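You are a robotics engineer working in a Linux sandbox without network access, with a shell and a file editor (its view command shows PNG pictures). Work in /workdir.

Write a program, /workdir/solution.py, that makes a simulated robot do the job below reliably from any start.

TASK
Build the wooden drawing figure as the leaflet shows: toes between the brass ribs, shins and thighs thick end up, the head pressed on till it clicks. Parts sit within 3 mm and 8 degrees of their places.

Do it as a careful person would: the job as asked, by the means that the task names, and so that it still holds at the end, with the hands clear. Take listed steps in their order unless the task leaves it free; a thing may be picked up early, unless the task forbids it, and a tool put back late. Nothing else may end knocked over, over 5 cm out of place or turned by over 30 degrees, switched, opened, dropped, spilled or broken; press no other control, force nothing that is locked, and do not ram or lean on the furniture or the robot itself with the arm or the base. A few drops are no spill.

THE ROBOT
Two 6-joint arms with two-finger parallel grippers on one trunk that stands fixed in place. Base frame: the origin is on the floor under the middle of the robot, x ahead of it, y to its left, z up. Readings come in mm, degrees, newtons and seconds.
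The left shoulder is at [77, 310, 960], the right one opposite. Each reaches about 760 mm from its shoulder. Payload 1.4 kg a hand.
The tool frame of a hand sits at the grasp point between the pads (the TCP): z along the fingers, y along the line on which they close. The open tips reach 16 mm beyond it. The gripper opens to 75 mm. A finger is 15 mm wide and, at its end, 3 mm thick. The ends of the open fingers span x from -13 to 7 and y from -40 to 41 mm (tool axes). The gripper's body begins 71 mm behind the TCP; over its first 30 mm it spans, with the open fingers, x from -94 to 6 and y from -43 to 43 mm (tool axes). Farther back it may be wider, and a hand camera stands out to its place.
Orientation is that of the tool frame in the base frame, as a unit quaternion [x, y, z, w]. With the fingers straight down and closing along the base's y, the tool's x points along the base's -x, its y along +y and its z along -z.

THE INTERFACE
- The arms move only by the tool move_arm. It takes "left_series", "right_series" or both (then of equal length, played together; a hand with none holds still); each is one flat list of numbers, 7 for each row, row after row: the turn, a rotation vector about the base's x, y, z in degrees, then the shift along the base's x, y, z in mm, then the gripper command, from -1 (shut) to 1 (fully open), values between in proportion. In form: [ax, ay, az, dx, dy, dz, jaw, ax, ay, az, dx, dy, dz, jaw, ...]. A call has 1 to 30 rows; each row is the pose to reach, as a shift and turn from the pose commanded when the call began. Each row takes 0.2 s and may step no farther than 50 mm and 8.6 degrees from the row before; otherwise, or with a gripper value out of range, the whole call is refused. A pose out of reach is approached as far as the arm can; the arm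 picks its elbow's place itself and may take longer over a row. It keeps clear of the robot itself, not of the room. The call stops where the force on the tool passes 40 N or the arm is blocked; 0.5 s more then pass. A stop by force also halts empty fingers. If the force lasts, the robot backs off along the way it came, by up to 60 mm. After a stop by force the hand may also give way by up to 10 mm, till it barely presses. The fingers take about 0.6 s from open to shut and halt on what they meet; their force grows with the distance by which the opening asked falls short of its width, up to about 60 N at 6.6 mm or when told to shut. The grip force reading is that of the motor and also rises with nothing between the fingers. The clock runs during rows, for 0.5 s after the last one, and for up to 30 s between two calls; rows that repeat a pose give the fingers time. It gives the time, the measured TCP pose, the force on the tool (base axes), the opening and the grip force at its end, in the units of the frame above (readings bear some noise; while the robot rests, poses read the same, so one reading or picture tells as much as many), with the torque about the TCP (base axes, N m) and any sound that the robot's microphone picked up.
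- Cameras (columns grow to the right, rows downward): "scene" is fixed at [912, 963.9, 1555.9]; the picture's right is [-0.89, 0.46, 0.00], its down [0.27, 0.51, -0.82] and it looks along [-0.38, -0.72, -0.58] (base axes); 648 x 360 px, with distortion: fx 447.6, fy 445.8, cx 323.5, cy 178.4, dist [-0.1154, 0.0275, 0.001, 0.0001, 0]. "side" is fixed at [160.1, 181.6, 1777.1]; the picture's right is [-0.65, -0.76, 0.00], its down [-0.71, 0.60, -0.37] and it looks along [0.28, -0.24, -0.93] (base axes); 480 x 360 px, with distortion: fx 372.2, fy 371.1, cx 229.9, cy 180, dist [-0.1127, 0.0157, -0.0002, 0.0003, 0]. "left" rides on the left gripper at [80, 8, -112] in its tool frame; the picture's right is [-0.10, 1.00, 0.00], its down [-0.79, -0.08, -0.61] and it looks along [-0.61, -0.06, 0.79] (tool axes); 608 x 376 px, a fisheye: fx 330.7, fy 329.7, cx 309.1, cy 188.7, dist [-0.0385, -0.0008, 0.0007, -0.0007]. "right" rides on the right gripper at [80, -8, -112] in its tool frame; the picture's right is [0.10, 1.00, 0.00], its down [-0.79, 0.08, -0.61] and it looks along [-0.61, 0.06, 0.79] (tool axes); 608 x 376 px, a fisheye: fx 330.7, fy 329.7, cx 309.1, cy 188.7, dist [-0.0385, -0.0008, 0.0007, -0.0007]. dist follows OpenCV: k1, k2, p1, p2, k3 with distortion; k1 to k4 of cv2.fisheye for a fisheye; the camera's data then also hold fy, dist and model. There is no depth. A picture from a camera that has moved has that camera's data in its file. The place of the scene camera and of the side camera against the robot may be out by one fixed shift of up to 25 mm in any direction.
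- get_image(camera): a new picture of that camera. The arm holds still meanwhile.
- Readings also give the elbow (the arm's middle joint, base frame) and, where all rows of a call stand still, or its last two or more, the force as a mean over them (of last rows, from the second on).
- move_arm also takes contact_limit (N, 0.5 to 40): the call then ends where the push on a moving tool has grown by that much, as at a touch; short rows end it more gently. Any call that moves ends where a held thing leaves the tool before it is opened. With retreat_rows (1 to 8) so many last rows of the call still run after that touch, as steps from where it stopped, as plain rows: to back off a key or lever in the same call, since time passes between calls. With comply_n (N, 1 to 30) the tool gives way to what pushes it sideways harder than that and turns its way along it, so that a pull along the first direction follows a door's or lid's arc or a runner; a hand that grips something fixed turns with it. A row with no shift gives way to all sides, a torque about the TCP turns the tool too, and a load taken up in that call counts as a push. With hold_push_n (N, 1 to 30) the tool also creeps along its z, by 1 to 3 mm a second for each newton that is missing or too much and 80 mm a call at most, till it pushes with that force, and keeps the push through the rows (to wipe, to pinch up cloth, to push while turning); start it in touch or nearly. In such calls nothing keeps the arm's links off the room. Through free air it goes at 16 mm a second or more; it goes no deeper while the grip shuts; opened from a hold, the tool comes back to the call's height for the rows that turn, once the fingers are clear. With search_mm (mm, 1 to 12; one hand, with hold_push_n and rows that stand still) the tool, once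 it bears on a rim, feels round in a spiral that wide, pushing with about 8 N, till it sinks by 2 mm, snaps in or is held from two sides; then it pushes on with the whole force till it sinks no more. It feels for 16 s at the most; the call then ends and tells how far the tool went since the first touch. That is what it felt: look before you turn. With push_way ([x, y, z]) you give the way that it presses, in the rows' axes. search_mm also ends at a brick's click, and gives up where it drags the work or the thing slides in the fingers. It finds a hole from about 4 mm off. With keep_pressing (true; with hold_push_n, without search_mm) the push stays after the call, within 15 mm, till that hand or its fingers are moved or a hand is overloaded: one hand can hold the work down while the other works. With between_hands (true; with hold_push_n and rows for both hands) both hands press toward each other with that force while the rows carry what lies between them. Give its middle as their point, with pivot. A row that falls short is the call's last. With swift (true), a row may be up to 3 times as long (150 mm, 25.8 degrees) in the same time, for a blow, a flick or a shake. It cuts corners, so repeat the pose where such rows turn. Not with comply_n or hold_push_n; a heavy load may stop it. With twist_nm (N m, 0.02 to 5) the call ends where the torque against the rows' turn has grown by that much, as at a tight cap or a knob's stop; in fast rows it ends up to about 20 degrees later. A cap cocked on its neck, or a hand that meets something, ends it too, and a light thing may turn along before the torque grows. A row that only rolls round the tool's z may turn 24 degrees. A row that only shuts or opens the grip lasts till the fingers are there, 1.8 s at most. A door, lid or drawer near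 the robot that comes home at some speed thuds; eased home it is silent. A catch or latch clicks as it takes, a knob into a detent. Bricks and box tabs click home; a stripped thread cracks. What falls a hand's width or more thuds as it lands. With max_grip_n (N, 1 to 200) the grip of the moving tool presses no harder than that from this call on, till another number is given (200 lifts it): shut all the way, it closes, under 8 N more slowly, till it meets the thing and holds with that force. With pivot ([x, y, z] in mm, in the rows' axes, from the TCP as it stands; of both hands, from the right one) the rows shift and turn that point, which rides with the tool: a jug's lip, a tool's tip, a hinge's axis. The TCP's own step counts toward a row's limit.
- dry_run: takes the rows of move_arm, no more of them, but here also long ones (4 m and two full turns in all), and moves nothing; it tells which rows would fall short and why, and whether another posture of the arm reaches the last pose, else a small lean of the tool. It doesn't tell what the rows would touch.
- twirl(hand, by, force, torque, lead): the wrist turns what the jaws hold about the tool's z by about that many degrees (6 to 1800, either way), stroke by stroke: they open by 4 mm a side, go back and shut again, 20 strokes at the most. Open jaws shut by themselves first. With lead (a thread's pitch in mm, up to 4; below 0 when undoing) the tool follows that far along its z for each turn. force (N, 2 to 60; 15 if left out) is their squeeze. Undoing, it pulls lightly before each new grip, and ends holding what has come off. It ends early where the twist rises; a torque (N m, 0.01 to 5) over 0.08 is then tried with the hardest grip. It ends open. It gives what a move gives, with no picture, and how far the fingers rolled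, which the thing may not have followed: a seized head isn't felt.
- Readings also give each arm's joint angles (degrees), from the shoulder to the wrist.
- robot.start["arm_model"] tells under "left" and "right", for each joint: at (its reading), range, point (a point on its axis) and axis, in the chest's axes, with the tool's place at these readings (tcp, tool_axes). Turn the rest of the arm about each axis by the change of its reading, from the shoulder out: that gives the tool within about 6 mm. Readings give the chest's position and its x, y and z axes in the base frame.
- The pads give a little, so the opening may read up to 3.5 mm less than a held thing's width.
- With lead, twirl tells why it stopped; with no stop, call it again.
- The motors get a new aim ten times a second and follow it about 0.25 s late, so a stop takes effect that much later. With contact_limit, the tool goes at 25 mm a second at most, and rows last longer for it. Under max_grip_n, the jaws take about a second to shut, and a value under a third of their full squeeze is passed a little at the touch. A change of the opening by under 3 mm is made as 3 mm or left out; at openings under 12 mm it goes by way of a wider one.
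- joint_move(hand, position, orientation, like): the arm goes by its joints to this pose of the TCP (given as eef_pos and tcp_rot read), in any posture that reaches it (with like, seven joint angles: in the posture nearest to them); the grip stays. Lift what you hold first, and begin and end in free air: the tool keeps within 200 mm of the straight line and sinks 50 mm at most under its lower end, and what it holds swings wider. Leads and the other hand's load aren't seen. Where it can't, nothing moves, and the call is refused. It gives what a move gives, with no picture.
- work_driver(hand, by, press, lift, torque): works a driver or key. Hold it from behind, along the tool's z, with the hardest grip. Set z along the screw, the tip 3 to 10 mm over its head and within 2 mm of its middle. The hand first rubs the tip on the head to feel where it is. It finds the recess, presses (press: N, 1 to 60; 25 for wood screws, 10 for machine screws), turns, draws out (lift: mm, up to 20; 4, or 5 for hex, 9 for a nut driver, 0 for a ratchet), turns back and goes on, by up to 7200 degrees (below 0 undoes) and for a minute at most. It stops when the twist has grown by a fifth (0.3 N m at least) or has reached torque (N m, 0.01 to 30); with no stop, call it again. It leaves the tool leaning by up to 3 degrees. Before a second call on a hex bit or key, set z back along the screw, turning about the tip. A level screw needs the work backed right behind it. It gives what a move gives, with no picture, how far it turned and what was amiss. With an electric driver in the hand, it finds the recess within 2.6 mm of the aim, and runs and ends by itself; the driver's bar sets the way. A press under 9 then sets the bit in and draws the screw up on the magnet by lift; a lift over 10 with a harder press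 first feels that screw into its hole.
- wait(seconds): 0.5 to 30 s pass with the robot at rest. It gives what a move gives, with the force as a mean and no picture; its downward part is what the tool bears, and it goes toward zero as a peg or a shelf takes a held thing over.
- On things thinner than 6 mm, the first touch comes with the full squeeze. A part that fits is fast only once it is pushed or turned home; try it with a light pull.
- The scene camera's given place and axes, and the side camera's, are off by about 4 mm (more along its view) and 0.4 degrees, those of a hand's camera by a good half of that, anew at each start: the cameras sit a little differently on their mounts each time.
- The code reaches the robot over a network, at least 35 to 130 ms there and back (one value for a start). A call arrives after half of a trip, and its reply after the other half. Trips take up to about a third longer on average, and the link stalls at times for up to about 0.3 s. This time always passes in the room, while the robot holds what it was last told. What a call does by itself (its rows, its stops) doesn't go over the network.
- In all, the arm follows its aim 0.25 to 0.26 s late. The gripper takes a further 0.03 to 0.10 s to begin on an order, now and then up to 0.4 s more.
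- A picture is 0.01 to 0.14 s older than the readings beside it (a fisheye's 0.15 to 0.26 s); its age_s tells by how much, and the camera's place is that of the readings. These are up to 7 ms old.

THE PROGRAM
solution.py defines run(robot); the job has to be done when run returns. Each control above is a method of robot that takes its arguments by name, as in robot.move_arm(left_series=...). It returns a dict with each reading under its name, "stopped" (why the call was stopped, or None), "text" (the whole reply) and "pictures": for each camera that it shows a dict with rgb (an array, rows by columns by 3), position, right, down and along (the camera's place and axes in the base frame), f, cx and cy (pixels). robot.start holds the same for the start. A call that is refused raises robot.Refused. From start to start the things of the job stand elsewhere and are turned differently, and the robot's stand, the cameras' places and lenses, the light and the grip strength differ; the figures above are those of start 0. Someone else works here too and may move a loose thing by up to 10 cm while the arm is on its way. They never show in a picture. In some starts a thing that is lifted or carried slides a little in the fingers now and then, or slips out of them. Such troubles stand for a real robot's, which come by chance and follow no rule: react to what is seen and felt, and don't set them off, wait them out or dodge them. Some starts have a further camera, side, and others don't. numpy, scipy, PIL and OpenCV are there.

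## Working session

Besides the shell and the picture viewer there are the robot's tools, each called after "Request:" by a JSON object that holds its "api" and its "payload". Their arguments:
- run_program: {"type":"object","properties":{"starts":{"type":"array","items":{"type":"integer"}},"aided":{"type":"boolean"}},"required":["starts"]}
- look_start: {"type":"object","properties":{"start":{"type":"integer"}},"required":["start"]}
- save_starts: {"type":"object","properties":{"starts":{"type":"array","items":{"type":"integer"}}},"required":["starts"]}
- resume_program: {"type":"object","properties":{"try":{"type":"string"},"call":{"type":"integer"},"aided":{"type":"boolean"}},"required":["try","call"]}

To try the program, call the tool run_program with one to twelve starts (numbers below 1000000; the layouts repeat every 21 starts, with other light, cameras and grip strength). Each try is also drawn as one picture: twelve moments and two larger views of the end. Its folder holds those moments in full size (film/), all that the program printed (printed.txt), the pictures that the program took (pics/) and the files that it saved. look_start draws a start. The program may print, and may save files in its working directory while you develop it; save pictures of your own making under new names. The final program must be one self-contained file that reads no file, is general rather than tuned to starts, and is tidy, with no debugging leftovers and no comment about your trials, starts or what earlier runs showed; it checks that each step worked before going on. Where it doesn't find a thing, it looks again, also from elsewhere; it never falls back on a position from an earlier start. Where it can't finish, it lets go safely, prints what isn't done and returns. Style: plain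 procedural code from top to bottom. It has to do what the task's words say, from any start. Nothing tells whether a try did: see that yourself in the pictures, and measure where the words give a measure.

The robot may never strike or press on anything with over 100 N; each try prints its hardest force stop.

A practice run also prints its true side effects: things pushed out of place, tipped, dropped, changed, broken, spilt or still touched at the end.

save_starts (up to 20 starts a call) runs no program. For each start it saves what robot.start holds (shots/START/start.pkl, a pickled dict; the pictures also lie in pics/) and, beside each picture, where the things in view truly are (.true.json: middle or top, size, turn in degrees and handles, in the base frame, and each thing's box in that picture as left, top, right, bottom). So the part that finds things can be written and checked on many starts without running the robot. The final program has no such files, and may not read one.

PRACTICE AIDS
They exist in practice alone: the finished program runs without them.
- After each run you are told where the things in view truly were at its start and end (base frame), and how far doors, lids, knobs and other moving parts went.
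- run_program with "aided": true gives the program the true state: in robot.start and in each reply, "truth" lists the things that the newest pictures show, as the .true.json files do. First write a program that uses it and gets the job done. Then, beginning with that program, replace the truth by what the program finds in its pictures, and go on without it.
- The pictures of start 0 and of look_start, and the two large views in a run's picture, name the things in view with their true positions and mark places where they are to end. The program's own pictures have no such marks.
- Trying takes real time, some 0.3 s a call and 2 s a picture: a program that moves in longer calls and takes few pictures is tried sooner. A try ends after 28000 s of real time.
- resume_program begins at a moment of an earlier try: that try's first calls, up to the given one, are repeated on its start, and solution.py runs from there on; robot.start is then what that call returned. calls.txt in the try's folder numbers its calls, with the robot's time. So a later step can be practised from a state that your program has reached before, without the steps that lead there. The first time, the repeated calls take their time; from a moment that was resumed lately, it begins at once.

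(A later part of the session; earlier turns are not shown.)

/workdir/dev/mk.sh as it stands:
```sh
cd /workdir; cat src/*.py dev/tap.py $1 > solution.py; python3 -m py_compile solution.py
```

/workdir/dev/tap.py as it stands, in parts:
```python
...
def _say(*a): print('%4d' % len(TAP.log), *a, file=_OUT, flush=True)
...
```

Request:
{"api": "run_program", "payload": {"starts": [11,19,16,17,1]}}

```text
start 11: the program ran to its end; ended at 252 s after 128 calls; force stops 0; side effects: fig foot is still touched; picture: runs/039_start11/film.png
truly, at the start (base frame, mm): figure stand middle [482.0, -18.0, 817.0], turned 14.0 degrees; wooden foot middle [284.0, -4.0, 738.0], turned 73.0 degrees; wooden foot middle [382.0, 102.0, 747.0], turned 168.0 degrees; wooden shin middle [368.0, 197.0, 759.0], turned 70.0 degrees; wooden shin middle [446.0, 304.0, 759.0], turned -85.0 degrees; small joint ball middle [291.0, 316.0, 736.0], turned 56.0 degrees; small joint ball middle [512.0, 101.0, 745.0], turned 156.0 degrees; wooden thigh middle [525.0, 190.0, 766.0], turned -85.0 degrees; wooden thigh middle [381.0, 238.0, 766.0], turned -85.0 degrees; small joint ball middle [386.0, 382.0, 736.0], turned 5.0 degrees; small joint ball middle [262.0, 258.0, 736.0], turned 14.0 degrees; wooden pelvis middle [378.0, -245.0, 790.0], turned -163.0 degrees; large waist ball middle [276.0, -272.0, 738.0], turned 163.0 degrees; wooden chest middle [414.0, -487.0, 759.0], turned 161.0 degrees; wooden arm middle [501.0, -318.0, 811.0], turned -89.0 degrees; wooden arm middle [499.0, -264.0, 811.0], turned 91.0 degrees
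truly, at the end (base frame, mm): figure stand middle [482.0, -18.0, 817.0], turned 14.0 degrees; wooden foot middle [504.0, -32.0, 929.0], turned 13.0 degrees; wooden foot middle [382.0, 102.0, 747.0], turned 168.0 degrees; wooden shin middle [368.0, 197.0, 759.0], turned 70.0 degrees; wooden shin middle [446.0, 304.0, 759.0], turned -85.0 degrees; small joint ball middle [291.0, 316.0, 736.0], turned 56.0 degrees; small joint ball middle [512.0, 101.0, 745.0], turned 156.0 degrees; wooden thigh middle [525.0, 190.0, 766.0], turned -85.0 degrees; wooden thigh middle [381.0, 238.0, 766.0], turned -85.0 degrees; small joint ball middle [386.0, 382.0, 736.0], turned 5.0 degrees; small joint ball middle [262.0, 258.0, 736.0], turned 14.0 degrees; wooden pelvis middle [378.0, -245.0, 790.0], turned -163.0 degrees; large waist ball middle [276.0, -272.0, 738.0], turned 163.0 degrees; wooden chest middle [414.0, -487.0, 759.0], turned 161.0 degrees; wooden arm middle [501.0, -318.0, 811.0], turned -89.0 degrees; wooden arm middle [499.0, -264.0, 811.0], turned 91.0 degrees
) if who == 'fit_hold' else '')
                                                                                                                                                                                                 ~~~~~~~~~~~^^^^^^^^^^
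KeyError: "local variable ''scores'' is not defined"

start 19: the program ran to its end; ended at 225 s after 114 calls; force stops 0; side effects: fig foot is still touched; picture: runs/039_start19/film.png
truly, at the start (base frame, mm): figure stand middle [475.0, 68.0, 817.0], turned -22.0 degrees; wooden foot middle [480.0, 206.0, 747.0], turned -164.0 degrees; wooden foot middle [367.0, 225.0, 738.0], turned -149.0 degrees; wooden shin middle [460.0, 285.0, 759.0], turned -90.0 degrees; wooden shin middle [543.0, 393.0, 759.0], turned -151.0 degrees; small joint ball middle [724.0, 96.0, 736.0], turned -57.0 degrees; small joint ball middle [417.0, 477.0, 736.0], turned -64.0 degrees; wooden thigh middle [621.0, 274.0, 766.0], turned 179.0 degrees; wooden thigh middle [448.0, 349.0, 766.0], turned 8.0 degrees; small joint ball middle [479.0, 477.0, 736.0], turned 51.0 degrees; small joint ball middle [586.0, 368.0, 745.0], turned 38.0 degrees; wooden pelvis middle [660.0, 136.0, 781.0], turned -83.0 degrees; large waist ball middle [583.0, -347.0, 738.0], turned -76.0 degrees; wooden chest middle [401.0, -241.0, 759.0], turned -51.0 degrees; wooden arm middle [590.0, -233.0, 811.0], turned -90.0 degrees; wooden arm middle [590.0, -178.0, 811.0], turned 90.0 degrees
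truly, at the end (base frame, mm): figure stand middle [475.0, 68.0, 817.0], turned -22.0 degrees; wooden foot middle [480.0, 206.0, 747.0], turned -164.0 degrees; wooden foot middle [456.0, 60.0, 927.0], turned -20.0 degrees; wooden shin middle [460.0, 285.0, 759.0], turned -90.0 degrees; wooden shin middle [543.0, 393.0, 759.0], turned -151.0 degrees; small joint ball middle [724.0, 96.0, 736.0], turned -57.0 degrees; small joint ball middle [417.0, 477.0, 736.0], turned -64.0 degrees; wooden thigh middle [621.0, 274.0, 766.0], turned 179.0 degrees; wooden thigh middle [448.0, 349.0, 766.0], turned 8.0 degrees; small joint ball middle [479.0, 477.0, 736.0], turned 51.0 degrees; small joint ball middle [586.0, 368.0, 745.0], turned 38.0 degrees; wooden pelvis middle [660.0, 136.0, 781.0], turned -83.0 degrees; large waist ball middle [583.0, -347.0, 738.0], turned -76.0 degrees; wooden chest middle [401.0, -241.0, 759.0], turned -51.0 degrees; wooden arm middle [590.0, -233.0, 811.0], turned -90.0 degrees; wooden arm middle [590.0, -178.0, 811.0], turned 90.0 degrees
) if who == 'fit_hold' else '')
                                                                                                                                                                                                 ~~~~~~~~~~~^^^^^^^^^^
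KeyError: "local variable ''scores'' is not defined"

start 16: the program ran to its end; ended at 263 s after 124 calls; force stops 0; side effects: fig foot is still touched; picture: runs/039_start16/film.png
truly, at the start (base frame, mm): figure stand middle [504.0, -40.0, 817.0], turned 2.0 degrees; wooden foot middle [269.0, 273.0, 738.0], turned -24.0 degrees; wooden foot middle [554.0, 94.0, 738.0], turned -156.0 degrees; wooden shin middle [347.0, 182.0, 759.0], turned -89.0 degrees; wooden shin middle [416.0, 303.0, 759.0], turned -89.0 degrees; small joint ball middle [397.0, 92.0, 745.0], turned 54.0 degrees; small joint ball middle [423.0, 386.0, 736.0], turned -9.0 degrees; wooden thigh middle [487.0, 183.0, 766.0], turned -89.0 degrees; wooden thigh middle [346.0, 242.0, 766.0], turned -89.0 degrees; small joint ball middle [442.0, 223.0, 745.0], turned -168.0 degrees; small joint ball middle [552.0, 214.0, 736.0], turned -102.0 degrees; wooden pelvis middle [266.0, -275.0, 781.0], turned -166.0 degrees; large waist ball middle [435.0, -447.0, 747.0], turned -8.0 degrees; wooden chest middle [377.0, -234.0, 768.0], turned -23.0 degrees; wooden arm middle [520.0, -372.0, 811.0], turned -83.0 degrees; wooden arm middle [514.0, -318.0, 811.0], turned 97.0 degrees
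truly, at the end (base frame, mm): figure stand middle [504.0, -40.0, 817.0], turned 2.0 degrees; wooden foot middle [484.0, -58.0, 922.0], turned 2.0 degrees; wooden foot middle [554.0, 94.0, 738.0], turned -156.0 degrees; wooden shin middle [347.0, 182.0, 759.0], turned -89.0 degrees; wooden shin middle [416.0, 303.0, 759.0], turned -89.0 degrees; small joint ball middle [397.0, 92.0, 745.0], turned 54.0 degrees; small joint ball middle [423.0, 386.0, 736.0], turned -9.0 degrees; wooden thigh middle [487.0, 183.0, 766.0], turned -89.0 degrees; wooden thigh middle [346.0, 242.0, 766.0], turned -89.0 degrees; small joint ball middle [442.0, 223.0, 745.0], turned -168.0 degrees; small joint ball middle [552.0, 214.0, 736.0], turned -102.0 degrees; wooden pelvis middle [266.0, -275.0, 781.0], turned -166.0 degrees; large waist ball middle [435.0, -447.0, 747.0], turned -8.0 degrees; wooden chest middle [377.0, -234.0, 768.0], turned -23.0 degrees; wooden arm middle [520.0, -372.0, 811.0], turned -83.0 degrees; wooden arm middle [514.0, -318.0, 811.0], turned 97.0 degrees
) if who == 'fit_hold' else '')
                                                                                                                                                                                                 ~~~~~~~~~~~^^^^^^^^^^
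KeyError: "local variable ''scores'' is not defined"

start 17: the program ran to its end; ended at 257 s after 129 calls; force stops 0; side effects: fig foot is still touched; picture: runs/039_start17/film.png
truly, at the start (base frame, mm): figure stand middle [462.0, 15.0, 817.0], turned 109.0 degrees; wooden foot middle [330.0, -94.0, 738.0], turned -95.0 degrees; wooden foot middle [551.0, 442.0, 738.0], turned -110.0 degrees; wooden shin middle [420.0, 234.0, 759.0], turned -92.0 degrees; wooden shin middle [498.0, 326.0, 759.0], turned 167.0 degrees; small joint ball middle [537.0, 155.0, 745.0], turned -4.0 degrees; small joint ball middle [598.0, 291.0, 745.0], turned -138.0 degrees; wooden thigh middle [553.0, 243.0, 766.0], turned -124.0 degrees; wooden thigh middle [422.0, 294.0, 766.0], turned -92.0 degrees; small joint ball middle [314.0, 166.0, 736.0], turned 163.0 degrees; small joint ball middle [468.0, 436.0, 736.0], turned -100.0 degrees; wooden pelvis middle [428.0, -432.0, 781.0], turned -180.0 degrees; large waist ball middle [343.0, 72.0, 738.0], turned -79.0 degrees; wooden chest middle [390.0, -328.0, 768.0], turned -89.0 degrees; wooden arm middle [545.0, -283.0, 811.0], turned -92.0 degrees; wooden arm middle [547.0, -228.0, 811.0], turned 88.0 degrees
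truly, at the end (base frame, mm): figure stand middle [462.0, 15.0, 817.0], turned 109.0 degrees; wooden foot middle [330.0, -94.0, 738.0], turned -95.0 degrees; wooden foot middle [466.0, 34.0, 929.0], turned 110.0 degrees; wooden shin middle [420.0, 234.0, 759.0], turned -92.0 degrees; wooden shin middle [498.0, 326.0, 759.0], turned 167.0 degrees; small joint ball middle [537.0, 155.0, 745.0], turned -4.0 degrees; small joint ball middle [598.0, 291.0, 745.0], turned -138.0 degrees; wooden thigh middle [553.0, 243.0, 766.0], turned -124.0 degrees; wooden thigh middle [422.0, 294.0, 766.0], turned -92.0 degrees; small joint ball middle [314.0, 166.0, 736.0], turned 163.0 degrees; small joint ball middle [468.0, 436.0, 736.0], turned -100.0 degrees; wooden pelvis middle [428.0, -432.0, 781.0], turned -180.0 degrees; large waist ball middle [343.0, 72.0, 738.0], turned -79.0 degrees; wooden chest middle [390.0, -328.0, 768.0], turned -89.0 degrees; wooden arm middle [545.0, -283.0, 811.0], turned -92.0 degrees; wooden arm middle [547.0, -228.0, 811.0], turned 88.0 degrees
) if who == 'fit_hold' else '')
                                                                                                                                                                                                 ~~~~~~~~~~~^^^^^^^^^^
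KeyError: "local variable ''scores'' is not defined"

start 1: the program ran to its end; ended at 320 s after 152 calls; force stops 0; side effects: fig foot is still touched; picture: runs/039_start1/film.png
truly, at the start (base frame, mm): figure stand middle [495.0, 15.0, 817.0], turned -167.0 degrees; wooden foot middle [549.0, 304.0, 743.0], turned 155.0 degrees; wooden foot middle [480.0, 445.0, 738.0], turned 67.0 degrees; wooden shin middle [373.0, 252.0, 759.0], turned -145.0 degrees; wooden shin middle [430.0, 352.0, 759.0], turned -90.0 degrees; small joint ball middle [336.0, 108.0, 736.0], turned 77.0 degrees; small joint ball middle [554.0, 239.0, 739.0], turned 85.0 degrees; wooden thigh middle [500.0, 232.0, 766.0], turned -90.0 degrees; wooden thigh middle [360.0, 292.0, 766.0], turned -90.0 degrees; small joint ball middle [354.0, 32.0, 736.0], turned 119.0 degrees; small joint ball middle [291.0, 216.0, 736.0], turned 42.0 degrees; wooden pelvis middle [367.0, -442.0, 781.0], turned 148.0 degrees; large waist ball middle [551.0, -305.0, 742.0], turned -100.0 degrees; wooden chest middle [289.0, -323.0, 759.0], turned -119.0 degrees; wooden arm middle [490.0, -283.0, 811.0], turned -90.0 degrees; wooden arm middle [490.0, -228.0, 811.0], turned 90.0 degrees
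truly, at the end (base frame, mm): figure stand middle [495.0, 15.0, 817.0], turned -167.0 degrees; wooden foot middle [549.0, 304.0, 743.0], turned 155.0 degrees; wooden foot middle [472.0, 24.0, 924.0], turned -167.0 degrees; wooden shin middle [373.0, 252.0, 759.0], turned -145.0 degrees; wooden shin middle [430.0, 352.0, 759.0], turned -90.0 degrees; small joint ball middle [336.0, 108.0, 736.0], turned 77.0 degrees; small joint ball middle [554.0, 239.0, 739.0], turned 85.0 degrees; wooden thigh middle [500.0, 232.0, 766.0], turned -90.0 degrees; wooden thigh middle [360.0, 292.0, 766.0], turned -90.0 degrees; small joint ball middle [354.0, 32.0, 736.0], turned 119.0 degrees; small joint ball middle [291.0, 216.0, 736.0], turned 42.0 degrees; wooden pelvis middle [367.0, -442.0, 781.0], turned 148.0 degrees; large waist ball middle [551.0, -305.0, 742.0], turned -100.0 degrees; wooden chest middle [289.0, -323.0, 759.0], turned -119.0 degrees; wooden arm middle [490.0, -283.0, 811.0], turned -90.0 degrees; wooden arm middle [490.0, -228.0, 811.0], turned 90.0 degrees
) if who == 'fit_hold' else '')
                                                                                                                                                                                                 ~~~~~~~~~~~^^^^^^^^^^
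KeyError: "local variable ''scores'' is not defined"
```

```bash
cd /workdir && cat dev/tap.py
```

```text
import pickle as _pickle, time as _time, traceback as _tb, os as _os
np.set_printoptions(precision=1, suppress=True, linewidth=200)
class _TooLong(Exception): pass
class _Tap:
    def __init__(s, r):
        s.r = r; s.start = r.start; s.Refused = r.Refused; s.log = [('start', {}, s.slim(r.start))]
    def slim(s, r):
        return {**r, 'pictures': {c: {k: v for k, v in p.items() if k != 'rgb'} for c, p in r.get('pictures', {}).items()}}
    def __getattr__(s, name):
        def call(**k):
            if len(s.log) > 2600: raise _TooLong()
            try: r = getattr(s.r, name)(**k)
            except s.Refused as e:
                s.log.append((name, k, str(e))); raise
            s.log.append((name, k, s.slim(r)))
            if name != 'get_image':
                odd = [l for l in ("" if name == "dry_run" else r["text"]).split('\n') if any(w in l.lower() for w in ('sound', 'heard', 'click', 'thud', 'short by', 'stopped', 'left the'))]
                if r.get("stopped") or odd: _say("   !!", r["stopped"], ' / '.join(odd)[:200])
            return r
        return call
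_OUT = open('trace.txt', 'w'); _CPU = {}
def _say(*a): print('%4d' % len(TAP.log), *a, file=_OUT, flush=True)
def _crop(v, items, others, X, half, size=200):
    z = unit(X - v.T[:3, 3]); x = unit(np.cross(z, UP)); y = np.cross(z, x); g = np.linspace(-half, half, size)
    im = cv2.remap(np.ascontiguousarray(v.rgb[..., ::-1]), project(v, X + g[None, :, None] * x + g[:, None, None] * y).astype(np.float32), None, cv2.INTER_CUBIC)
    for it in items:
        D = outline_of([it], v, others)[0] - v.T[:3, 3]; D = D / (D @ z)[:, None] * norm(X - v.T[:3, 3])
        for a, b in zip(D @ x, D @ y):
            if abs(a) < half and abs(b) < half: cv2.circle(im, (int(round((a / half + 1) / 2 * (size - 1) * 4)), int(round((b / half + 1) / 2 * (size - 1) * 4))), 2, (255, 0, 255), -1, cv2.LINE_AA, 2)
    return im
def _wrap(name, after=None, before=None):
    f = globals()[name]
    def g(*a, **k):
        if before: before(*a, **k)
        t = _time.process_time()
        try: r = f(*a, **k)
        finally: _CPU[name] = _CPU.get(name, 0) + _time.process_time() - t
        if after: after(r, *a, **k)
        return r
    globals()[name] = g
def _pitch(T): return np.degrees(np.arccos(np.clip(-T[2, 2], -1, 1))) * (1 if T[2, 0] < 0 else -1)
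_agreement = agreement
def _conf(r, group, views, others):
    import sys
    fr = sys._getframe(2); who = fr.f_code.co_name; world = fr.f_locals['world']; item = group[0]
    _say(f'  {who} {item.kind} conf {r:.2f}', item.T[:3, 3], 'tilt %.1f hd %.1f' % (angle(item.T[:3, 2], UP), heading_of(item.T)), [round(100 * _agreement(group, [v], others)) for v in views], fr.f_locals['scores'].round() if who == 'fit_hold' else '')
    held = [a.held for a in world.arms if a.held]
    if who != 'fit_figure' or r < 0.35:
        its = group + ([b for b in [world.stand] + world.built if b.kind in ('stand', 'pelvis', 'chest') and b is not item] if who in ('fit_hold', 'find_seated') else [])
        X = middle(item) - (8 * UP if held else 0)
        cv2.imwrite('v%04d_%s_%s.jpg' % (len(TAP.log), who, item.kind), np.hstack([_crop(v, its, others, X, max(item.form.radius * 1.1, 14) + (14 if held else 4)) for v in views]), [1, 92])
def _slim(world):
    import copy
    memo = {id(a.robot): None for a in world.arms}
    for f in list(FORMS.values()) + list(FINGERS.values()) + [PALM, CAMERA]: memo[id(f)] = None
    for a in world.arms: memo[id(a.reply)] = None
    memo[id(world.marks)] = world.marks.astype(np.float16)
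    for st in STEPS:
        for k, se in enumerate(st): memo[id(se)] = (next(n for n, x in enumerate(STEPS) if x is st), k)
    for it in world.loose + world.built + world.refuted + [a.held for a in world.arms if a.held]: memo[id(getattr(it, 'views', 0))] = None
    return copy.deepcopy(world, memo)
def _adv(world, seats, *a):
    _say('== advance', seats[0].kind, len(seats)); _pickle.dump(_slim(world), open('w%04d.pkl' % (len(TAP.log) - 1), 'wb'))
_wrap('agreement', _conf)
_RAW = []
def _case(world, item, seat, views):
    _pickle.dump((_slim(world), [(n, k) for n, st in enumerate(STEPS) for k, se in enumerate(st) if se is seat][0], [{k: x for k, x in vars(v).items() if k in ('rgb', 'T', 'hand', 'width', 'f', 'centre', 'dist', 'free')} for v in views]), open('h%04d_%s.pkl' % (len(TAP.log), item.kind), 'wb'))
_wrap('fit_hold', before=_case)
_wrap('advance', before=_adv)
_wrap('take', before=lambda w, p: _say(f' take {p.item.kind} {p.arm.name} pitch {_pitch(p.start):.0f}>{_pitch(p.end):.0f} w {p.grip.width} stop {p.stop:.0f} cost {p.cost:.1f}', 'seat' if p.seat else 'REST', p.end[:3, 3]),
      after=lambda r, w, p: _say('  width %.1f' % p.arm.width))
_wrap('glide', lambda r, arm, *P, **k: _say('   glide to z %.1f miss' % P[-1][2, 3], r))
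def _si(world, p): world._old = p.item.in_hand
_wrap('sight_in', before=_si, after=lambda r, w, p: _say('  in hand', carry(p.item.in_hand, p.item.form.middle) - carry(w._old, p.item.form.middle), turn_of(p.item.in_hand @ inv(w._old)), 'off', r[1] - p.seat.lift * UP, turn_of(p.item.T @ inv(r[0] @ p.item.in_hand))))
_wrap('check_seat', lambda r, w, it: _say('  SEAT' if it.checked else '  NUDGED', it.kind), before=lambda w, it: _pickle.dump(_slim(w), open('w%04d.pkl' % (len(TAP.log) - 1), 'wb')))
_wrap('find_seated', lambda r, w, it: _say('  seated %s h %.1f twist %.1f base %.1f crooked %.2f facing %.1f' % (it.kind, r, twist(w, it), twist(w, base_of(w, it.seat)), crookedness(w, it), facing(w))))
_wrap('plan_nudge', lambda p, w, it: p and _say(f' nudge {it.kind} {p.arm.name} pitch {_pitch(p.start):.0f} cost {p.cost:.1f}', (p.end - p.start)[:3, 3]))
_wrap('recover', before=lambda w: _say('== recover'))
_wrap('take_stock', lambda r, w, v: _say('  STOCK', len(v), w.stand.T[:3, 3], round(heading_of(w.stand.T)), [(i.kind, *middle(i)[:2].round().astype(int).tolist(), round(getattr(i, 'score', 0))) for i in w.loose]))
_wrap('set_down', before=lambda w, p: _say(' set_down', p.arm.name, p.end[:3, 3]))
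_wrap('press_on', before=lambda w, p: _say(f' press {p.arm.name} pitch {_pitch(p.end):.0f}'))
_wrap('thread', before=lambda w, p: _say(f' thread {p.item.kind} {p.arm.name} pitch {_pitch(p.end):.0f} stop {p.stop:.0f}'))
_print = print
def print(*a, **k):
    _print(*a, **k)
    if not k: _say('** PRINT', *a)
for _n in ('route', 'look', 'fit', 'search', 'plan_move', 'first_look', 'photograph'): _wrap(_n)
_run = run
def run(robot):
    global TAP
    TAP = _Tap(robot); t = _time.time()
    try: _run(TAP)
    except Exception: _say(_tb.format_exc()); print(_tb.format_exc()[-300:])
    import resource; _say('mem', resource.getrusage(resource.RUSAGE_SELF).ru_maxrss // 1024)
    _pickle.dump(TAP.log, open('log.pkl', 'wb')); _say('real %.0f cpu %.0f' % (_time.time() - t, _time.process_time()), {k: round(v) for k, v in _CPU.items()})
def _load(robot, path):
    global WORLD
    WORLD = w = _pickle.load(open(path, 'rb'))
    for it in w.mats + w.leaflets + w.fixed + [w.stand] + w.built + w.loose + [a.held for a in w.arms if a.held]: it.form = FORMS[it.kind]
    for it in w.built + w.loose: it.seat = it.seat and STEPS[it.seat[0]][it.seat[1]]
    w.marks = np.float32(w.marks)
    for it in w.refuted: it.form = FORMS[it.kind]
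    for a in w.arms: a.robot = robot; a.reply = robot.start
    return w
```

```bash
cd /workdir && cat src/h_look.py
```

```text
# ---------------------------------------------------------------- moving and looking closely

class Mishap(Exception):
    """A step has failed."""


class Lost(Mishap):
    """Something isn't where it was thought to be."""


def require(condition, trouble, kind=Mishap):
    if not condition:
        raise kind(trouble)


def glide(arm, *poses, pace=5, free=True):
    """Moves the hand in straight lines, as far as the arm reaches. Gives the way from the last pose to where the hand has got."""
    path = [hand_pose(arm)]
    for T in poses:
        start, shares = path[-1], np.linspace(0, 1, int(1.1 * norm(T[:3, 3] - path[-1][:3, 3]) / pace) + 2)[1:, None]
        path += list(turned_about(start[:3, 3], shares * turn_of(T @ inv(start)), shares * (T - start)[:3, 3]) @ start)
    q = joints_for(arm, np.array(path[1:]))
    if len(q := q[np.minimum.accumulate(freedom(arm, q)) > -10]):
        follow(arm, q, pace, free)
    return (hand_pose(arm) - poses[-1])[:3, 3]


def close_in(arm, T, within, way=UP):
    """Brings the hand to a pose from above, or from another way, and again from a little way off till it ends that near, sideways."""
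    for _ in range(5):
        glide(arm, pose(14 * way) @ T, pose(8 * way) @ T)
        glide(arm, pose(4 * way) @ T, pace=3)
        if norm(np.cross(glide(arm, T, pace=3), way)) < within:
            break


def note_way_out(arm, hand, distance, way=UP):
    arm.way_out = way, hand[:3, 3] + distance * way


def withdraw(arm):
    """Takes the hand straight out of the tight place that it may be in, after opening it if a grip has failed."""
    if not arm.held and not arm.opening:
        set_jaws(arm, max(arm.width, arm.gripped) + SLACK)
    if arm.way_out:
        (way, clear), hand, arm.way_out = arm.way_out, hand_pose(arm), None
        if (distance := (clear - hand[:3, 3]) @ way) > 3:
            glide(arm, pose(distance * way) @ hand, pace=8)


def go(world, arm, *goals):
    """Takes the arm to the first of these postures that it finds a free way to."""
    withdraw(arm)
    if arm.astray and travel_room(world, arm, joints_now(arm)[None])[0] > 10:
        regain_aim(arm)
    way = next((way for goal in 2 * goals if (way := route(world, arm, goal)) is not None), None)
    require(way is not None, f"the {arm.name} arm finds no free way")
    require(follow(arm, way), f"the {arm.name} arm was stopped")


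def park(world, arm):
    if np.abs(joints_now(arm) - for_side(arm, HOME)).max() > 5:
        go(world, arm, for_side(arm, HOME))


def set_jaws(arm, opening, **options):
    arm.opening = min(opening, 75.0)
    send(arm, np.tile(arm.aim, (7, 1)), **options)


def ready_jaws(world, arm, opening):
    """Sets the empty jaws; where they might touch something in that, the arm is parked first."""
    withdraw(arm)
    if room(world, arm, np.tile(joints_now(arm), (16, 1)), np.linspace(arm.width, opening, 16), standing(world)).min() < 8:
        park(world, arm)
    set_jaws(arm, opening)


def stances():
    """Hand poses whose camera has the origin in view, beyond the fingertips."""
    heading, pitch, roll, far = lattice(np.arange(0, 360, 15), np.arange(-15, 75, 12), (-25, 0, 25), (175, 215, 270, 350, 450)).T
    return spin("z", heading) @ spin("y", 180 - pitch) @ spin("z", roll) @ pose((-80, 0, 112) - np.outer(far, (-0.375, 0, 0.927)))


STANCES = stances()


def insight(world, arm, eyes, item, spots):
    """For each eye: how much it would tell of the place of some spots on an item, as a 3 x 3 matrix."""
    blockers = [(other.form, other.T, other.margin) for other in standing(world, item) + holding_hand(other_arm(world, arm))]
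    share = in_sight(np.tile(spots, (len(eyes), 1)), np.repeat(eyes, len(spots), 0), blockers).reshape(len(eyes), -1).mean(1)
    way = eyes - spots.mean(0)
    return (np.eye(3) - unit(way)[:, :, None] * unit(way)[:, None]) * (share ** 2 * (200 / norm(way)) ** 2)[:, None, None]


def holding_hand(arm):
    return as_things(hand_solids(hand_pose(arm), arm.width) + [(CAMERA, hand_pose(arm) @ arm.mount)], 1) if arm.held else []


def look(world, arm, item, views, also=np.zeros((0, 3))):
    """Takes the picture that adds most to what the views show of an item, and of some further spots."""
    spots = np.vstack([carry(item.T, item.form.cloud[::len(item.form.cloud) // 30 + 1]), also])
    q = joints_for(arm, pose(spots.mean(0)) @ STANCES)
    untried, q = world.dice.permutation(q[freedom(arm, q) > 5]), q[:0]
    while len(q) < 30 and len(untried):
        q, untried = np.vstack([q, untried[:300][travel_room(world, arm, untried[:300]) > 12]]), untried[300:]
    require(len(q), f"the {arm.name} camera can't get a view of the {item.kind}")
    eyes = np.vstack([(tool(arm, q) @ arm.mount)[:, :3, 3], *[view.T[:3, 3] for view in views]])
    matrices, ways = insight(world, arm, eyes, item, spots), eyes - spots.mean(0)
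    gains = np.log(np.linalg.det(matrices[:len(q)] + matrices[len(q):].sum(0) + 0.03 * np.eye(3))) - 0.001 * norm(q - joints_now(arm))
    gains -= 2 * (angle(ways[:len(q), None], ways[len(q):]) < 25).any(1)
    go(world, arm, *q[np.argsort(-gains)[:6]])
    view = photograph(arm)
    view.other_hand = holding_hand(other_arm(world, arm))
    return view


def nearest_arm(world, item):
    return min(world.arms, key=lambda arm: norm(middle(item) - arm.base[:3, 3]))


def look_twice(world, arm, item, views=(), also=np.zeros((0, 3))):
    first = look(world, arm, item, list(views), also)
    return [*views, first, look(world, arm, item, [*views, first], also)]


def examine(world, item):
    """Settles a loose part's pose from two close views."""
    arm = nearest_arm(world, item)
    park(world, other_arm(world, arm))
    views = look_twice(world, arm, item)
    poses = item.T[None] if on_pin(item) else np.insert(resting(world, item.kind, middle(item), np.arange(-3, 4, 3)), 0, item.T, 0)
    item.T = search(item.kind, poses, without(views, world.mats + standing(world, item)), 1.5, 6, keep=8)
    item.views = fit([[item]], views, standing(world), doubt=(3, 3, 3, 10, 10, 10), drift=0.7)
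    if agreement([item], item.views, standing(world)) < 0.35:
        world.loose, world.refuted, item.views = without_item(world.loose, item), world.refuted + [item], None
        raise Lost(f"the {item.kind} isn't where it was")
    if item.kind in ("ball", "waist") and item.T[2, 2] < 0:
        item.T = item.T @ turned_about(item.form.middle, OVER)
    if angle(item.T[:3, 2], UP) < (15 if item.kind in ROUND else 2.5):
        item.T = levelled(item.T, middle(item))
    if -4 < (gap := lowest(item) - surface(world, middle(item))) < 3:
        item.T = raised(item.T, -gap)


def fit_figure(world, seat, views, drift):
    """Finds the figure in the views, without the part of this seat. Gives what the seat is on, and the views as corrected."""
    base, others = base_of(world, seat), standing(world) + in_hands(world)
    figure = [base] + [item for item in [world.stand] + world.built if item is not base and item.seat is not seat]
    top = [item for item in figure if base.kind == "chest" and (item is base or item.seat and item.seat.base == "chest")]
    world.stand.T = levelled(world.stand.T, carry(world.stand.T, 170 * UP))
    for item in world.built:
        item.T = item.T if item.kind in BASES else settled(world, item.seat)
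    move_to_fit(figure, views, others, lattice(*[np.linspace(-10, 10, 15)] * 3), 18)
    views = fit([figure], views, others, doubt=(2, 2, 2, 0.5, 0.5, 3 if base is world.stand else 0.05), drift=drift)
    if top:
        move_to_fit(top, views, others, lattice([-1, 0, 1], [-1, 0, 1], [0], np.arange(-12, 13)), 36)
        views = fit([top], views, others, doubt=(0.5, 0.5, 0.5, 0.5, 0.5, 2), drift=np.minimum(drift, 0.3), spreads=(1.5, 1, 0.8))
    require(agreement(figure, views, others) > 0.3, "the stand isn't where it was", Lost)
    world.stand_seen += [world.stand.T] * (base is world.stand)
    return base, views


def slid_poses(item, hand):
    """Poses into which a part may have sunk and swung in the fingers since it was taken."""
    x, z, swing = lattice(np.arange(-26, 27, 2), np.arange(-26, 27, 2), np.arange(-48, 49, 8)).T
    shifts = np.c_[x, 0 * x, z]
    way = shifts @ hand[:3, :3].T
    likely = (norm(way[:, :2]) < 3) & (way[:, 2] < 2) & (way[:, 2] > -0.7 * item.form.radius)
    return hand @ turned_about(item.grip.at, np.outer(swing, (0, 1, 0)), shifts)[likely] @ item.as_taken


def fit_hold(world, item, seat, views):
    """Finds the held part and what it goes on in the holder's view and the other hand's. The part counts as slid only where that fits clearly better."""
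    own, fingers, others = views[0], views[1].other_hand[:2], standing(world) + [item]
    item.T, fixed, drift = own.hand @ item.in_hand, np.full(6, 0.01), np.r_[0.01, np.full(len(views) - 1, 0.7)]
    views = [own] + fit([fingers], [aligned(view, fingers + [item], others, 8) for view in views[1:]], others, doubt=fixed, drift=1)
    base, views = fit_figure(world, seat, views, drift)
    masked, base_pose, trials = without(views, standing(world)), base.T, []
    poses = np.array([search(item.kind, poses, masked, 0.8, 2.5) for poses in (item.T[None], slid_poses(item, own.hand))])
    doubt = [(1.5, 0.7, 1.5, 3, 5, 3), (1, 1, 1, 0.3, 0.3, 1) if base is world.stand else (1, 1, 1, 2, 2, 2)]
    for T in poses[:1 + evidence(item.kind, poses, masked, 0.8).argmax()]:
        item.T, base.T = T, base_pose
        fitted = fit([[item], [base]], views, others, doubt, 2 * drift, (1.5, 1.2, 1, 0.8, 0.8), own.hand[:3, :3])
        trials.append((agreement([item], fitted, others) - 0.03 * len(trials), item.T, base.T))
    seen, item.T, base.T = max(trials, key=lambda trial: trial[0])
    require(seen > 0.3, f"the {item.kind} isn't seen in the hand")
    item.in_hand = inv(own.hand) @ item.T
```

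```bash
cd /workdir && python3 - <<'E'
import re
p='dev/tap.py'; s=open(p).read()
s=s.replace(", fr.f_locals['scores'].round() if who == 'fit_hold' else '')",")")
s=s.replace("""        if before: before(*a, **k)
""","""        try:
            if before: before(*a, **k)
        except Exception: _say('TAPERR', _tb.format_exc()[-200:])
""").replace("""        if after: after(r, *a, **k)
""","""        try:
            if after: after(r, *a, **k)
        except Exception: _say('TAPERR', _tb.format_exc()[-200:])
""")
open(p,'w').write(s)
E
sh dev/mk.sh && python3 -m py_compile solution.py && echo ok
```

```text
ok
```

Request:
{"api": "run_program", "payload": {"starts": [11,19,16,17,1]}}

```text
start 11: the program ran to its end; ended at 2888 s after 1252 calls; force stops 0; side effects: none; picture: runs/040_start11/film.png
truly, at the start (base frame, mm): figure stand middle [482.0, -18.0, 817.0], turned 14.0 degrees; wooden foot middle [284.0, -4.0, 738.0], turned 73.0 degrees; wooden foot middle [382.0, 102.0, 747.0], turned 168.0 degrees; wooden shin middle [368.0, 197.0, 759.0], turned 70.0 degrees; wooden shin middle [446.0, 304.0, 759.0], turned -85.0 degrees; small joint ball middle [291.0, 316.0, 736.0], turned 56.0 degrees; small joint ball middle [512.0, 101.0, 745.0], turned 156.0 degrees; wooden thigh middle [525.0, 190.0, 766.0], turned -85.0 degrees; wooden thigh middle [381.0, 238.0, 766.0], turned -85.0 degrees; small joint ball middle [386.0, 382.0, 736.0], turned 5.0 degrees; small joint ball middle [262.0, 258.0, 736.0], turned 14.0 degrees; wooden pelvis middle [378.0, -245.0, 790.0], turned -163.0 degrees; large waist ball middle [276.0, -272.0, 738.0], turned 163.0 degrees; wooden chest middle [414.0, -487.0, 759.0], turned 161.0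 degrees; wooden arm middle [501.0, -318.0, 811.0], turned -89.0 degrees; wooden arm middle [499.0, -264.0, 811.0], turned 91.0 degrees
truly, at the end (base frame, mm): figure stand middle [482.0, -18.0, 817.0], turned 14.0 degrees; wooden foot middle [503.0, -27.0, 756.0], turned 14.0 degrees; wooden foot middle [467.0, -36.0, 756.0], turned 12.0 degrees; wooden shin middle [464.0, -23.0, 784.0], turned 41.0 degrees; wooden shin middle [499.0, -14.0, 784.0], turned -119.0 degrees; small joint ball middle [499.0, -14.0, 811.0], turned -90.0 degrees; small joint ball middle [499.0, -14.0, 878.0], turned 104.0 degrees; wooden thigh middle [499.0, -14.0, 845.0], turned -35.0 degrees; wooden thigh middle [465.0, -23.0, 845.0], turned -116.0 degrees; small joint ball middle [464.0, -23.0, 811.0], turned 28.0 degrees; small joint ball middle [464.0, -23.0, 878.0], turned 59.0 degrees; wooden pelvis middle [481.0, -18.0, 935.0], turned -166.0 degrees; large waist ball middle [481.0, -18.0, 920.0], turned -152.0 degrees; wooden chest middle [481.0, -18.0, 957.0], turned -164.0 degrees; wooden arm middle [527.0, -4.0, 916.0], turned 16.0 degrees; wooden arm middle [434.0, -31.0, 916.0], turned -164.0 degrees
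Setback: the hand met something beside the ball
The figure is built.

start 19: the program ran to its end; ended at 2518 s after 1126 calls; force stops 0; side effects: none; picture: runs/040_start19/film.png
truly, at the start (base frame, mm): figure stand middle [475.0, 68.0, 817.0], turned -22.0 degrees; wooden foot middle [480.0, 206.0, 747.0], turned -164.0 degrees; wooden foot middle [367.0, 225.0, 738.0], turned -149.0 degrees; wooden shin middle [460.0, 285.0, 759.0], turned -90.0 degrees; wooden shin middle [543.0, 393.0, 759.0], turned -151.0 degrees; small joint ball middle [724.0, 96.0, 736.0], turned -57.0 degrees; small joint ball middle [417.0, 477.0, 736.0], turned -64.0 degrees; wooden thigh middle [621.0, 274.0, 766.0], turned 179.0 degrees; wooden thigh middle [448.0, 349.0, 766.0], turned 8.0 degrees; small joint ball middle [479.0, 477.0, 736.0], turned 51.0 degrees; small joint ball middle [586.0, 368.0, 745.0], turned 38.0 degrees; wooden pelvis middle [660.0, 136.0, 781.0], turned -83.0 degrees; large waist ball middle [583.0, -347.0, 738.0], turned -76.0 degrees; wooden chest middle [401.0, -241.0, 759.0], turned -51.0 degrees; wooden arm middle [590.0, -233.0, 811.0], turned -90.0 degrees; wooden arm middle [590.0, -178.0, 811.0], turned 90.0 degrees
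truly, at the end (base frame, mm): figure stand middle [475.0, 68.0, 817.0], turned -22.0 degrees; wooden foot middle [487.0, 50.0, 756.0], turned -22.0 degrees; wooden foot middle [453.0, 62.0, 756.0], turned -20.0 degrees; wooden shin middle [458.0, 76.0, 784.0], turned -144.0 degrees; wooden shin middle [491.0, 61.0, 784.0], turned 173.0 degrees; small joint ball middle [492.0, 62.0, 878.0], turned -80.0 degrees; small joint ball middle [492.0, 62.0, 811.0], turned -113.0 degrees; wooden thigh middle [492.0, 61.0, 845.0], turned 163.0 degrees; wooden thigh middle [458.0, 75.0, 845.0], turned -75.0 degrees; small joint ball middle [458.0, 75.0, 878.0], turned 7.0 degrees; small joint ball middle [458.0, 76.0, 811.0], turned 3.0 degrees; wooden pelvis middle [475.0, 69.0, 935.0], turned -21.0 degrees; large waist ball middle [475.0, 68.0, 920.0], turned -31.0 degrees; wooden chest middle [475.0, 68.0, 957.0], turned -23.0 degrees; wooden arm middle [520.0, 50.0, 916.0], turned -23.0 degrees; wooden arm middle [431.0, 87.0, 916.0], turned 156.0 degrees
Setback: no grip gets a foot to its place
Setback: the right arm finds no free way
Setback: the hand met something beside the ball
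The figure is built.

start 16: the program ran to its end; ended at 2869 s after 1259 calls; force stops 0; side effects: none; picture: runs/040_start16/film.png
truly, at the start (base frame, mm): figure stand middle [504.0, -40.0, 817.0], turned 2.0 degrees; wooden foot middle [269.0, 273.0, 738.0], turned -24.0 degrees; wooden foot middle [554.0, 94.0, 738.0], turned -156.0 degrees; wooden shin middle [347.0, 182.0, 759.0], turned -89.0 degrees; wooden shin middle [416.0, 303.0, 759.0], turned -89.0 degrees; small joint ball middle [397.0, 92.0, 745.0], turned 54.0 degrees; small joint ball middle [423.0, 386.0, 736.0], turned -9.0 degrees; wooden thigh middle [487.0, 183.0, 766.0], turned -89.0 degrees; wooden thigh middle [346.0, 242.0, 766.0], turned -89.0 degrees; small joint ball middle [442.0, 223.0, 745.0], turned -168.0 degrees; small joint ball middle [552.0, 214.0, 736.0], turned -102.0 degrees; wooden pelvis middle [266.0, -275.0, 781.0], turned -166.0 degrees; large waist ball middle [435.0, -447.0, 747.0], turned -8.0 degrees; wooden chest middle [377.0, -234.0, 768.0], turned -23.0 degrees; wooden arm middle [520.0, -372.0, 811.0], turned -83.0 degrees; wooden arm middle [514.0, -318.0, 811.0], turned 97.0 degrees
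truly, at the end (base frame, mm): figure stand middle [504.0, -40.0, 817.0], turned 2.0 degrees; wooden foot middle [486.0, -54.0, 756.0], turned 1.0 degrees; wooden foot middle [522.0, -53.0, 756.0], turned 1.0 degrees; wooden shin middle [486.0, -41.0, 784.0], turned -114.0 degrees; wooden shin middle [522.0, -40.0, 784.0], turned -134.0 degrees; small joint ball middle [522.0, -39.0, 811.0], turned 83.0 degrees; small joint ball middle [485.0, -41.0, 878.0], turned -19.0 degrees; wooden thigh middle [522.0, -38.0, 845.0], turned -114.0 degrees; wooden thigh middle [486.0, -40.0, 845.0], turned -121.0 degrees; small joint ball middle [485.0, -41.0, 811.0], turned -151.0 degrees; small joint ball middle [522.0, -38.0, 878.0], turned -161.0 degrees; wooden pelvis middle [504.0, -40.0, 935.0], turned 2.0 degrees; large waist ball middle [503.0, -41.0, 920.0], turned 84.0 degrees; wooden chest middle [503.0, -41.0, 957.0], turned 3.0 degrees; wooden arm middle [552.0, -38.0, 916.0], turned 3.0 degrees; wooden arm middle [455.0, -43.0, 916.0], turned -177.0 degrees
Setback: the ball isn't where it was
The figure is built.

start 17: the program ran to its end; ended at 3646 s after 1686 calls; force stops 0; side effects: none; picture: runs/040_start17/film.png
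truly, at the start (base frame, mm): figure stand middle [462.0, 15.0, 817.0], turned 109.0 degrees; wooden foot middle [330.0, -94.0, 738.0], turned -95.0 degrees; wooden foot middle [551.0, 442.0, 738.0], turned -110.0 degrees; wooden shin middle [420.0, 234.0, 759.0], turned -92.0 degrees; wooden shin middle [498.0, 326.0, 759.0], turned 167.0 degrees; small joint ball middle [537.0, 155.0, 745.0], turned -4.0 degrees; small joint ball middle [598.0, 291.0, 745.0], turned -138.0 degrees; wooden thigh middle [553.0, 243.0, 766.0], turned -124.0 degrees; wooden thigh middle [422.0, 294.0, 766.0], turned -92.0 degrees; small joint ball middle [314.0, 166.0, 736.0], turned 163.0 degrees; small joint ball middle [468.0, 436.0, 736.0], turned -100.0 degrees; wooden pelvis middle [428.0, -432.0, 781.0], turned -180.0 degrees; large waist ball middle [343.0, 72.0, 738.0], turned -79.0 degrees; wooden chest middle [390.0, -328.0, 768.0], turned -89.0 degrees; wooden arm middle [545.0, -283.0, 811.0], turned -92.0 degrees; wooden arm middle [547.0, -228.0, 811.0], turned 88.0 degrees
truly, at the end (base frame, mm): figure stand middle [462.0, 15.0, 817.0], turned 109.0 degrees; wooden foot middle [480.0, 3.0, 756.0], turned 109.0 degrees; wooden foot middle [468.0, 36.0, 756.0], turned 108.0 degrees; wooden shin middle [467.0, -3.0, 784.0], turned -100.0 degrees; wooden shin middle [456.0, 32.0, 784.0], turned 173.0 degrees; small joint ball middle [456.0, 32.0, 811.0], turned -26.0 degrees; small joint ball middle [467.0, -3.0, 878.0], turned -177.0 degrees; wooden thigh middle [468.0, -2.0, 845.0], turned -161.0 degrees; wooden thigh middle [456.0, 32.0, 845.0], turned -76.0 degrees; small joint ball middle [468.0, -3.0, 811.0], turned 161.0 degrees; small joint ball middle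 [456.0, 32.0, 878.0], turned -159.0 degrees; wooden pelvis middle [461.0, 14.0, 935.0], turned -71.0 degrees; large waist ball middle [461.0, 15.0, 920.0], turned -100.0 degrees; wooden chest middle [461.0, 14.0, 957.0], turned -72.0 degrees; wooden arm middle [645.0, -234.0, 741.0], turned 145.0 degrees; wooden arm middle [446.0, 60.0, 915.0], turned 109.0 degrees
Setback: the right arm was stopped
Setback: no arm is to be seen
Setback: the arm isn't where it was
Setback: the arm isn't where it was
Setback: no arm is to be seen
Setback: no arm is to be seen
Setback: no arm is to be seen
Setback: no arm is to be seen
Setback: the arm isn't where it was
Not done: arm, head not in place.

start 1: the program ran to its end; ended at 2762 s after 1150 calls; force stops 0; side effects: none; picture: runs/040_start1/film.png
truly, at the start (base frame, mm): figure stand middle [495.0, 15.0, 817.0], turned -167.0 degrees; wooden foot middle [549.0, 304.0, 743.0], turned 155.0 degrees; wooden foot middle [480.0, 445.0, 738.0], turned 67.0 degrees; wooden shin middle [373.0, 252.0, 759.0], turned -145.0 degrees; wooden shin middle [430.0, 352.0, 759.0], turned -90.0 degrees; small joint ball middle [336.0, 108.0, 736.0], turned 77.0 degrees; small joint ball middle [554.0, 239.0, 739.0], turned 85.0 degrees; wooden thigh middle [500.0, 232.0, 766.0], turned -90.0 degrees; wooden thigh middle [360.0, 292.0, 766.0], turned -90.0 degrees; small joint ball middle [354.0, 32.0, 736.0], turned 119.0 degrees; small joint ball middle [291.0, 216.0, 736.0], turned 42.0 degrees; wooden pelvis middle [367.0, -442.0, 781.0], turned 148.0 degrees; large waist ball middle [551.0, -305.0, 742.0], turned -100.0 degrees; wooden chest middle [289.0, -323.0, 759.0], turned -119.0 degrees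; wooden arm middle [490.0, -283.0, 811.0], turned -90.0 degrees; wooden arm middle [490.0, -228.0, 811.0], turned 90.0 degrees
truly, at the end (base frame, mm): figure stand middle [433.0, -25.0, 817.0], turned -166.0 degrees; wooden foot middle [412.0, -17.0, 756.0], turned -165.0 degrees; wooden foot middle [447.0, -7.0, 756.0], turned -166.0 degrees; wooden shin middle [451.0, -22.0, 784.0], turned 83.0 degrees; wooden shin middle [416.0, -29.0, 784.0], turned -98.0 degrees; small joint ball middle [451.0, -20.0, 878.0], turned 52.0 degrees; small joint ball middle [416.0, -29.0, 878.0], turned -101.0 degrees; wooden thigh middle [451.0, -21.0, 845.0], turned -101.0 degrees; wooden thigh middle [416.0, -30.0, 845.0], turned 161.0 degrees; small joint ball middle [416.0, -30.0, 811.0], turned 122.0 degrees; small joint ball middle [450.0, -21.0, 811.0], turned -136.0 degrees; wooden pelvis middle [433.0, -26.0, 935.0], turned -165.0 degrees; large waist ball middle [432.0, -25.0, 920.0], turned -93.0 degrees; wooden chest middle [432.0, -25.0, 957.0], turned -165.0 degrees; wooden arm middle [386.0, -37.0, 916.0], turned -165.0 degrees; wooden arm middle [479.0, -13.0, 916.0], turned 15.0 degrees
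Setback: the right arm finds no free way
The figure is built.
```

```bash
cd /workdir && grep -nE "PRINT|!!|TAPERR" runs/040_start17/trace.txt | head -40; grep -n "advance arm" runs/040_start17/trace.txt
```

```text
526: 981    !! stopped in row 10 (right hand): the held thing left the tool; the commanded pose is now the measured one heard: thud / stopped in row 10 (right hand): the held thing left the tool; the commanded pose is now the measured one
527: 981 ** PRINT Setback: the right arm was stopped
533:1071 ** PRINT Setback: no arm is to be seen
540:1163 ** PRINT Setback: the arm isn't where it was
547:1255 ** PRINT Setback: the arm isn't where it was
553:1340 ** PRINT Setback: no arm is to be seen
559:1427 ** PRINT Setback: no arm is to be seen
565:1511 ** PRINT Setback: no arm is to be seen
571:1595 ** PRINT Setback: no arm is to be seen
578:1686 ** PRINT Setback: the arm isn't where it was
579:1687 ** PRINT Not done: arm, head not in place.
479: 899 == advance arm 2
512: 959 == advance arm 1
532:1071 == advance arm 1
538:1155 == advance arm 1
545:1248 == advance arm 1
552:1340 == advance arm 1
558:1427 == advance arm 1
564:1511 == advance arm 1
570:1595 == advance arm 1
576:1679 == advance arm 1
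```

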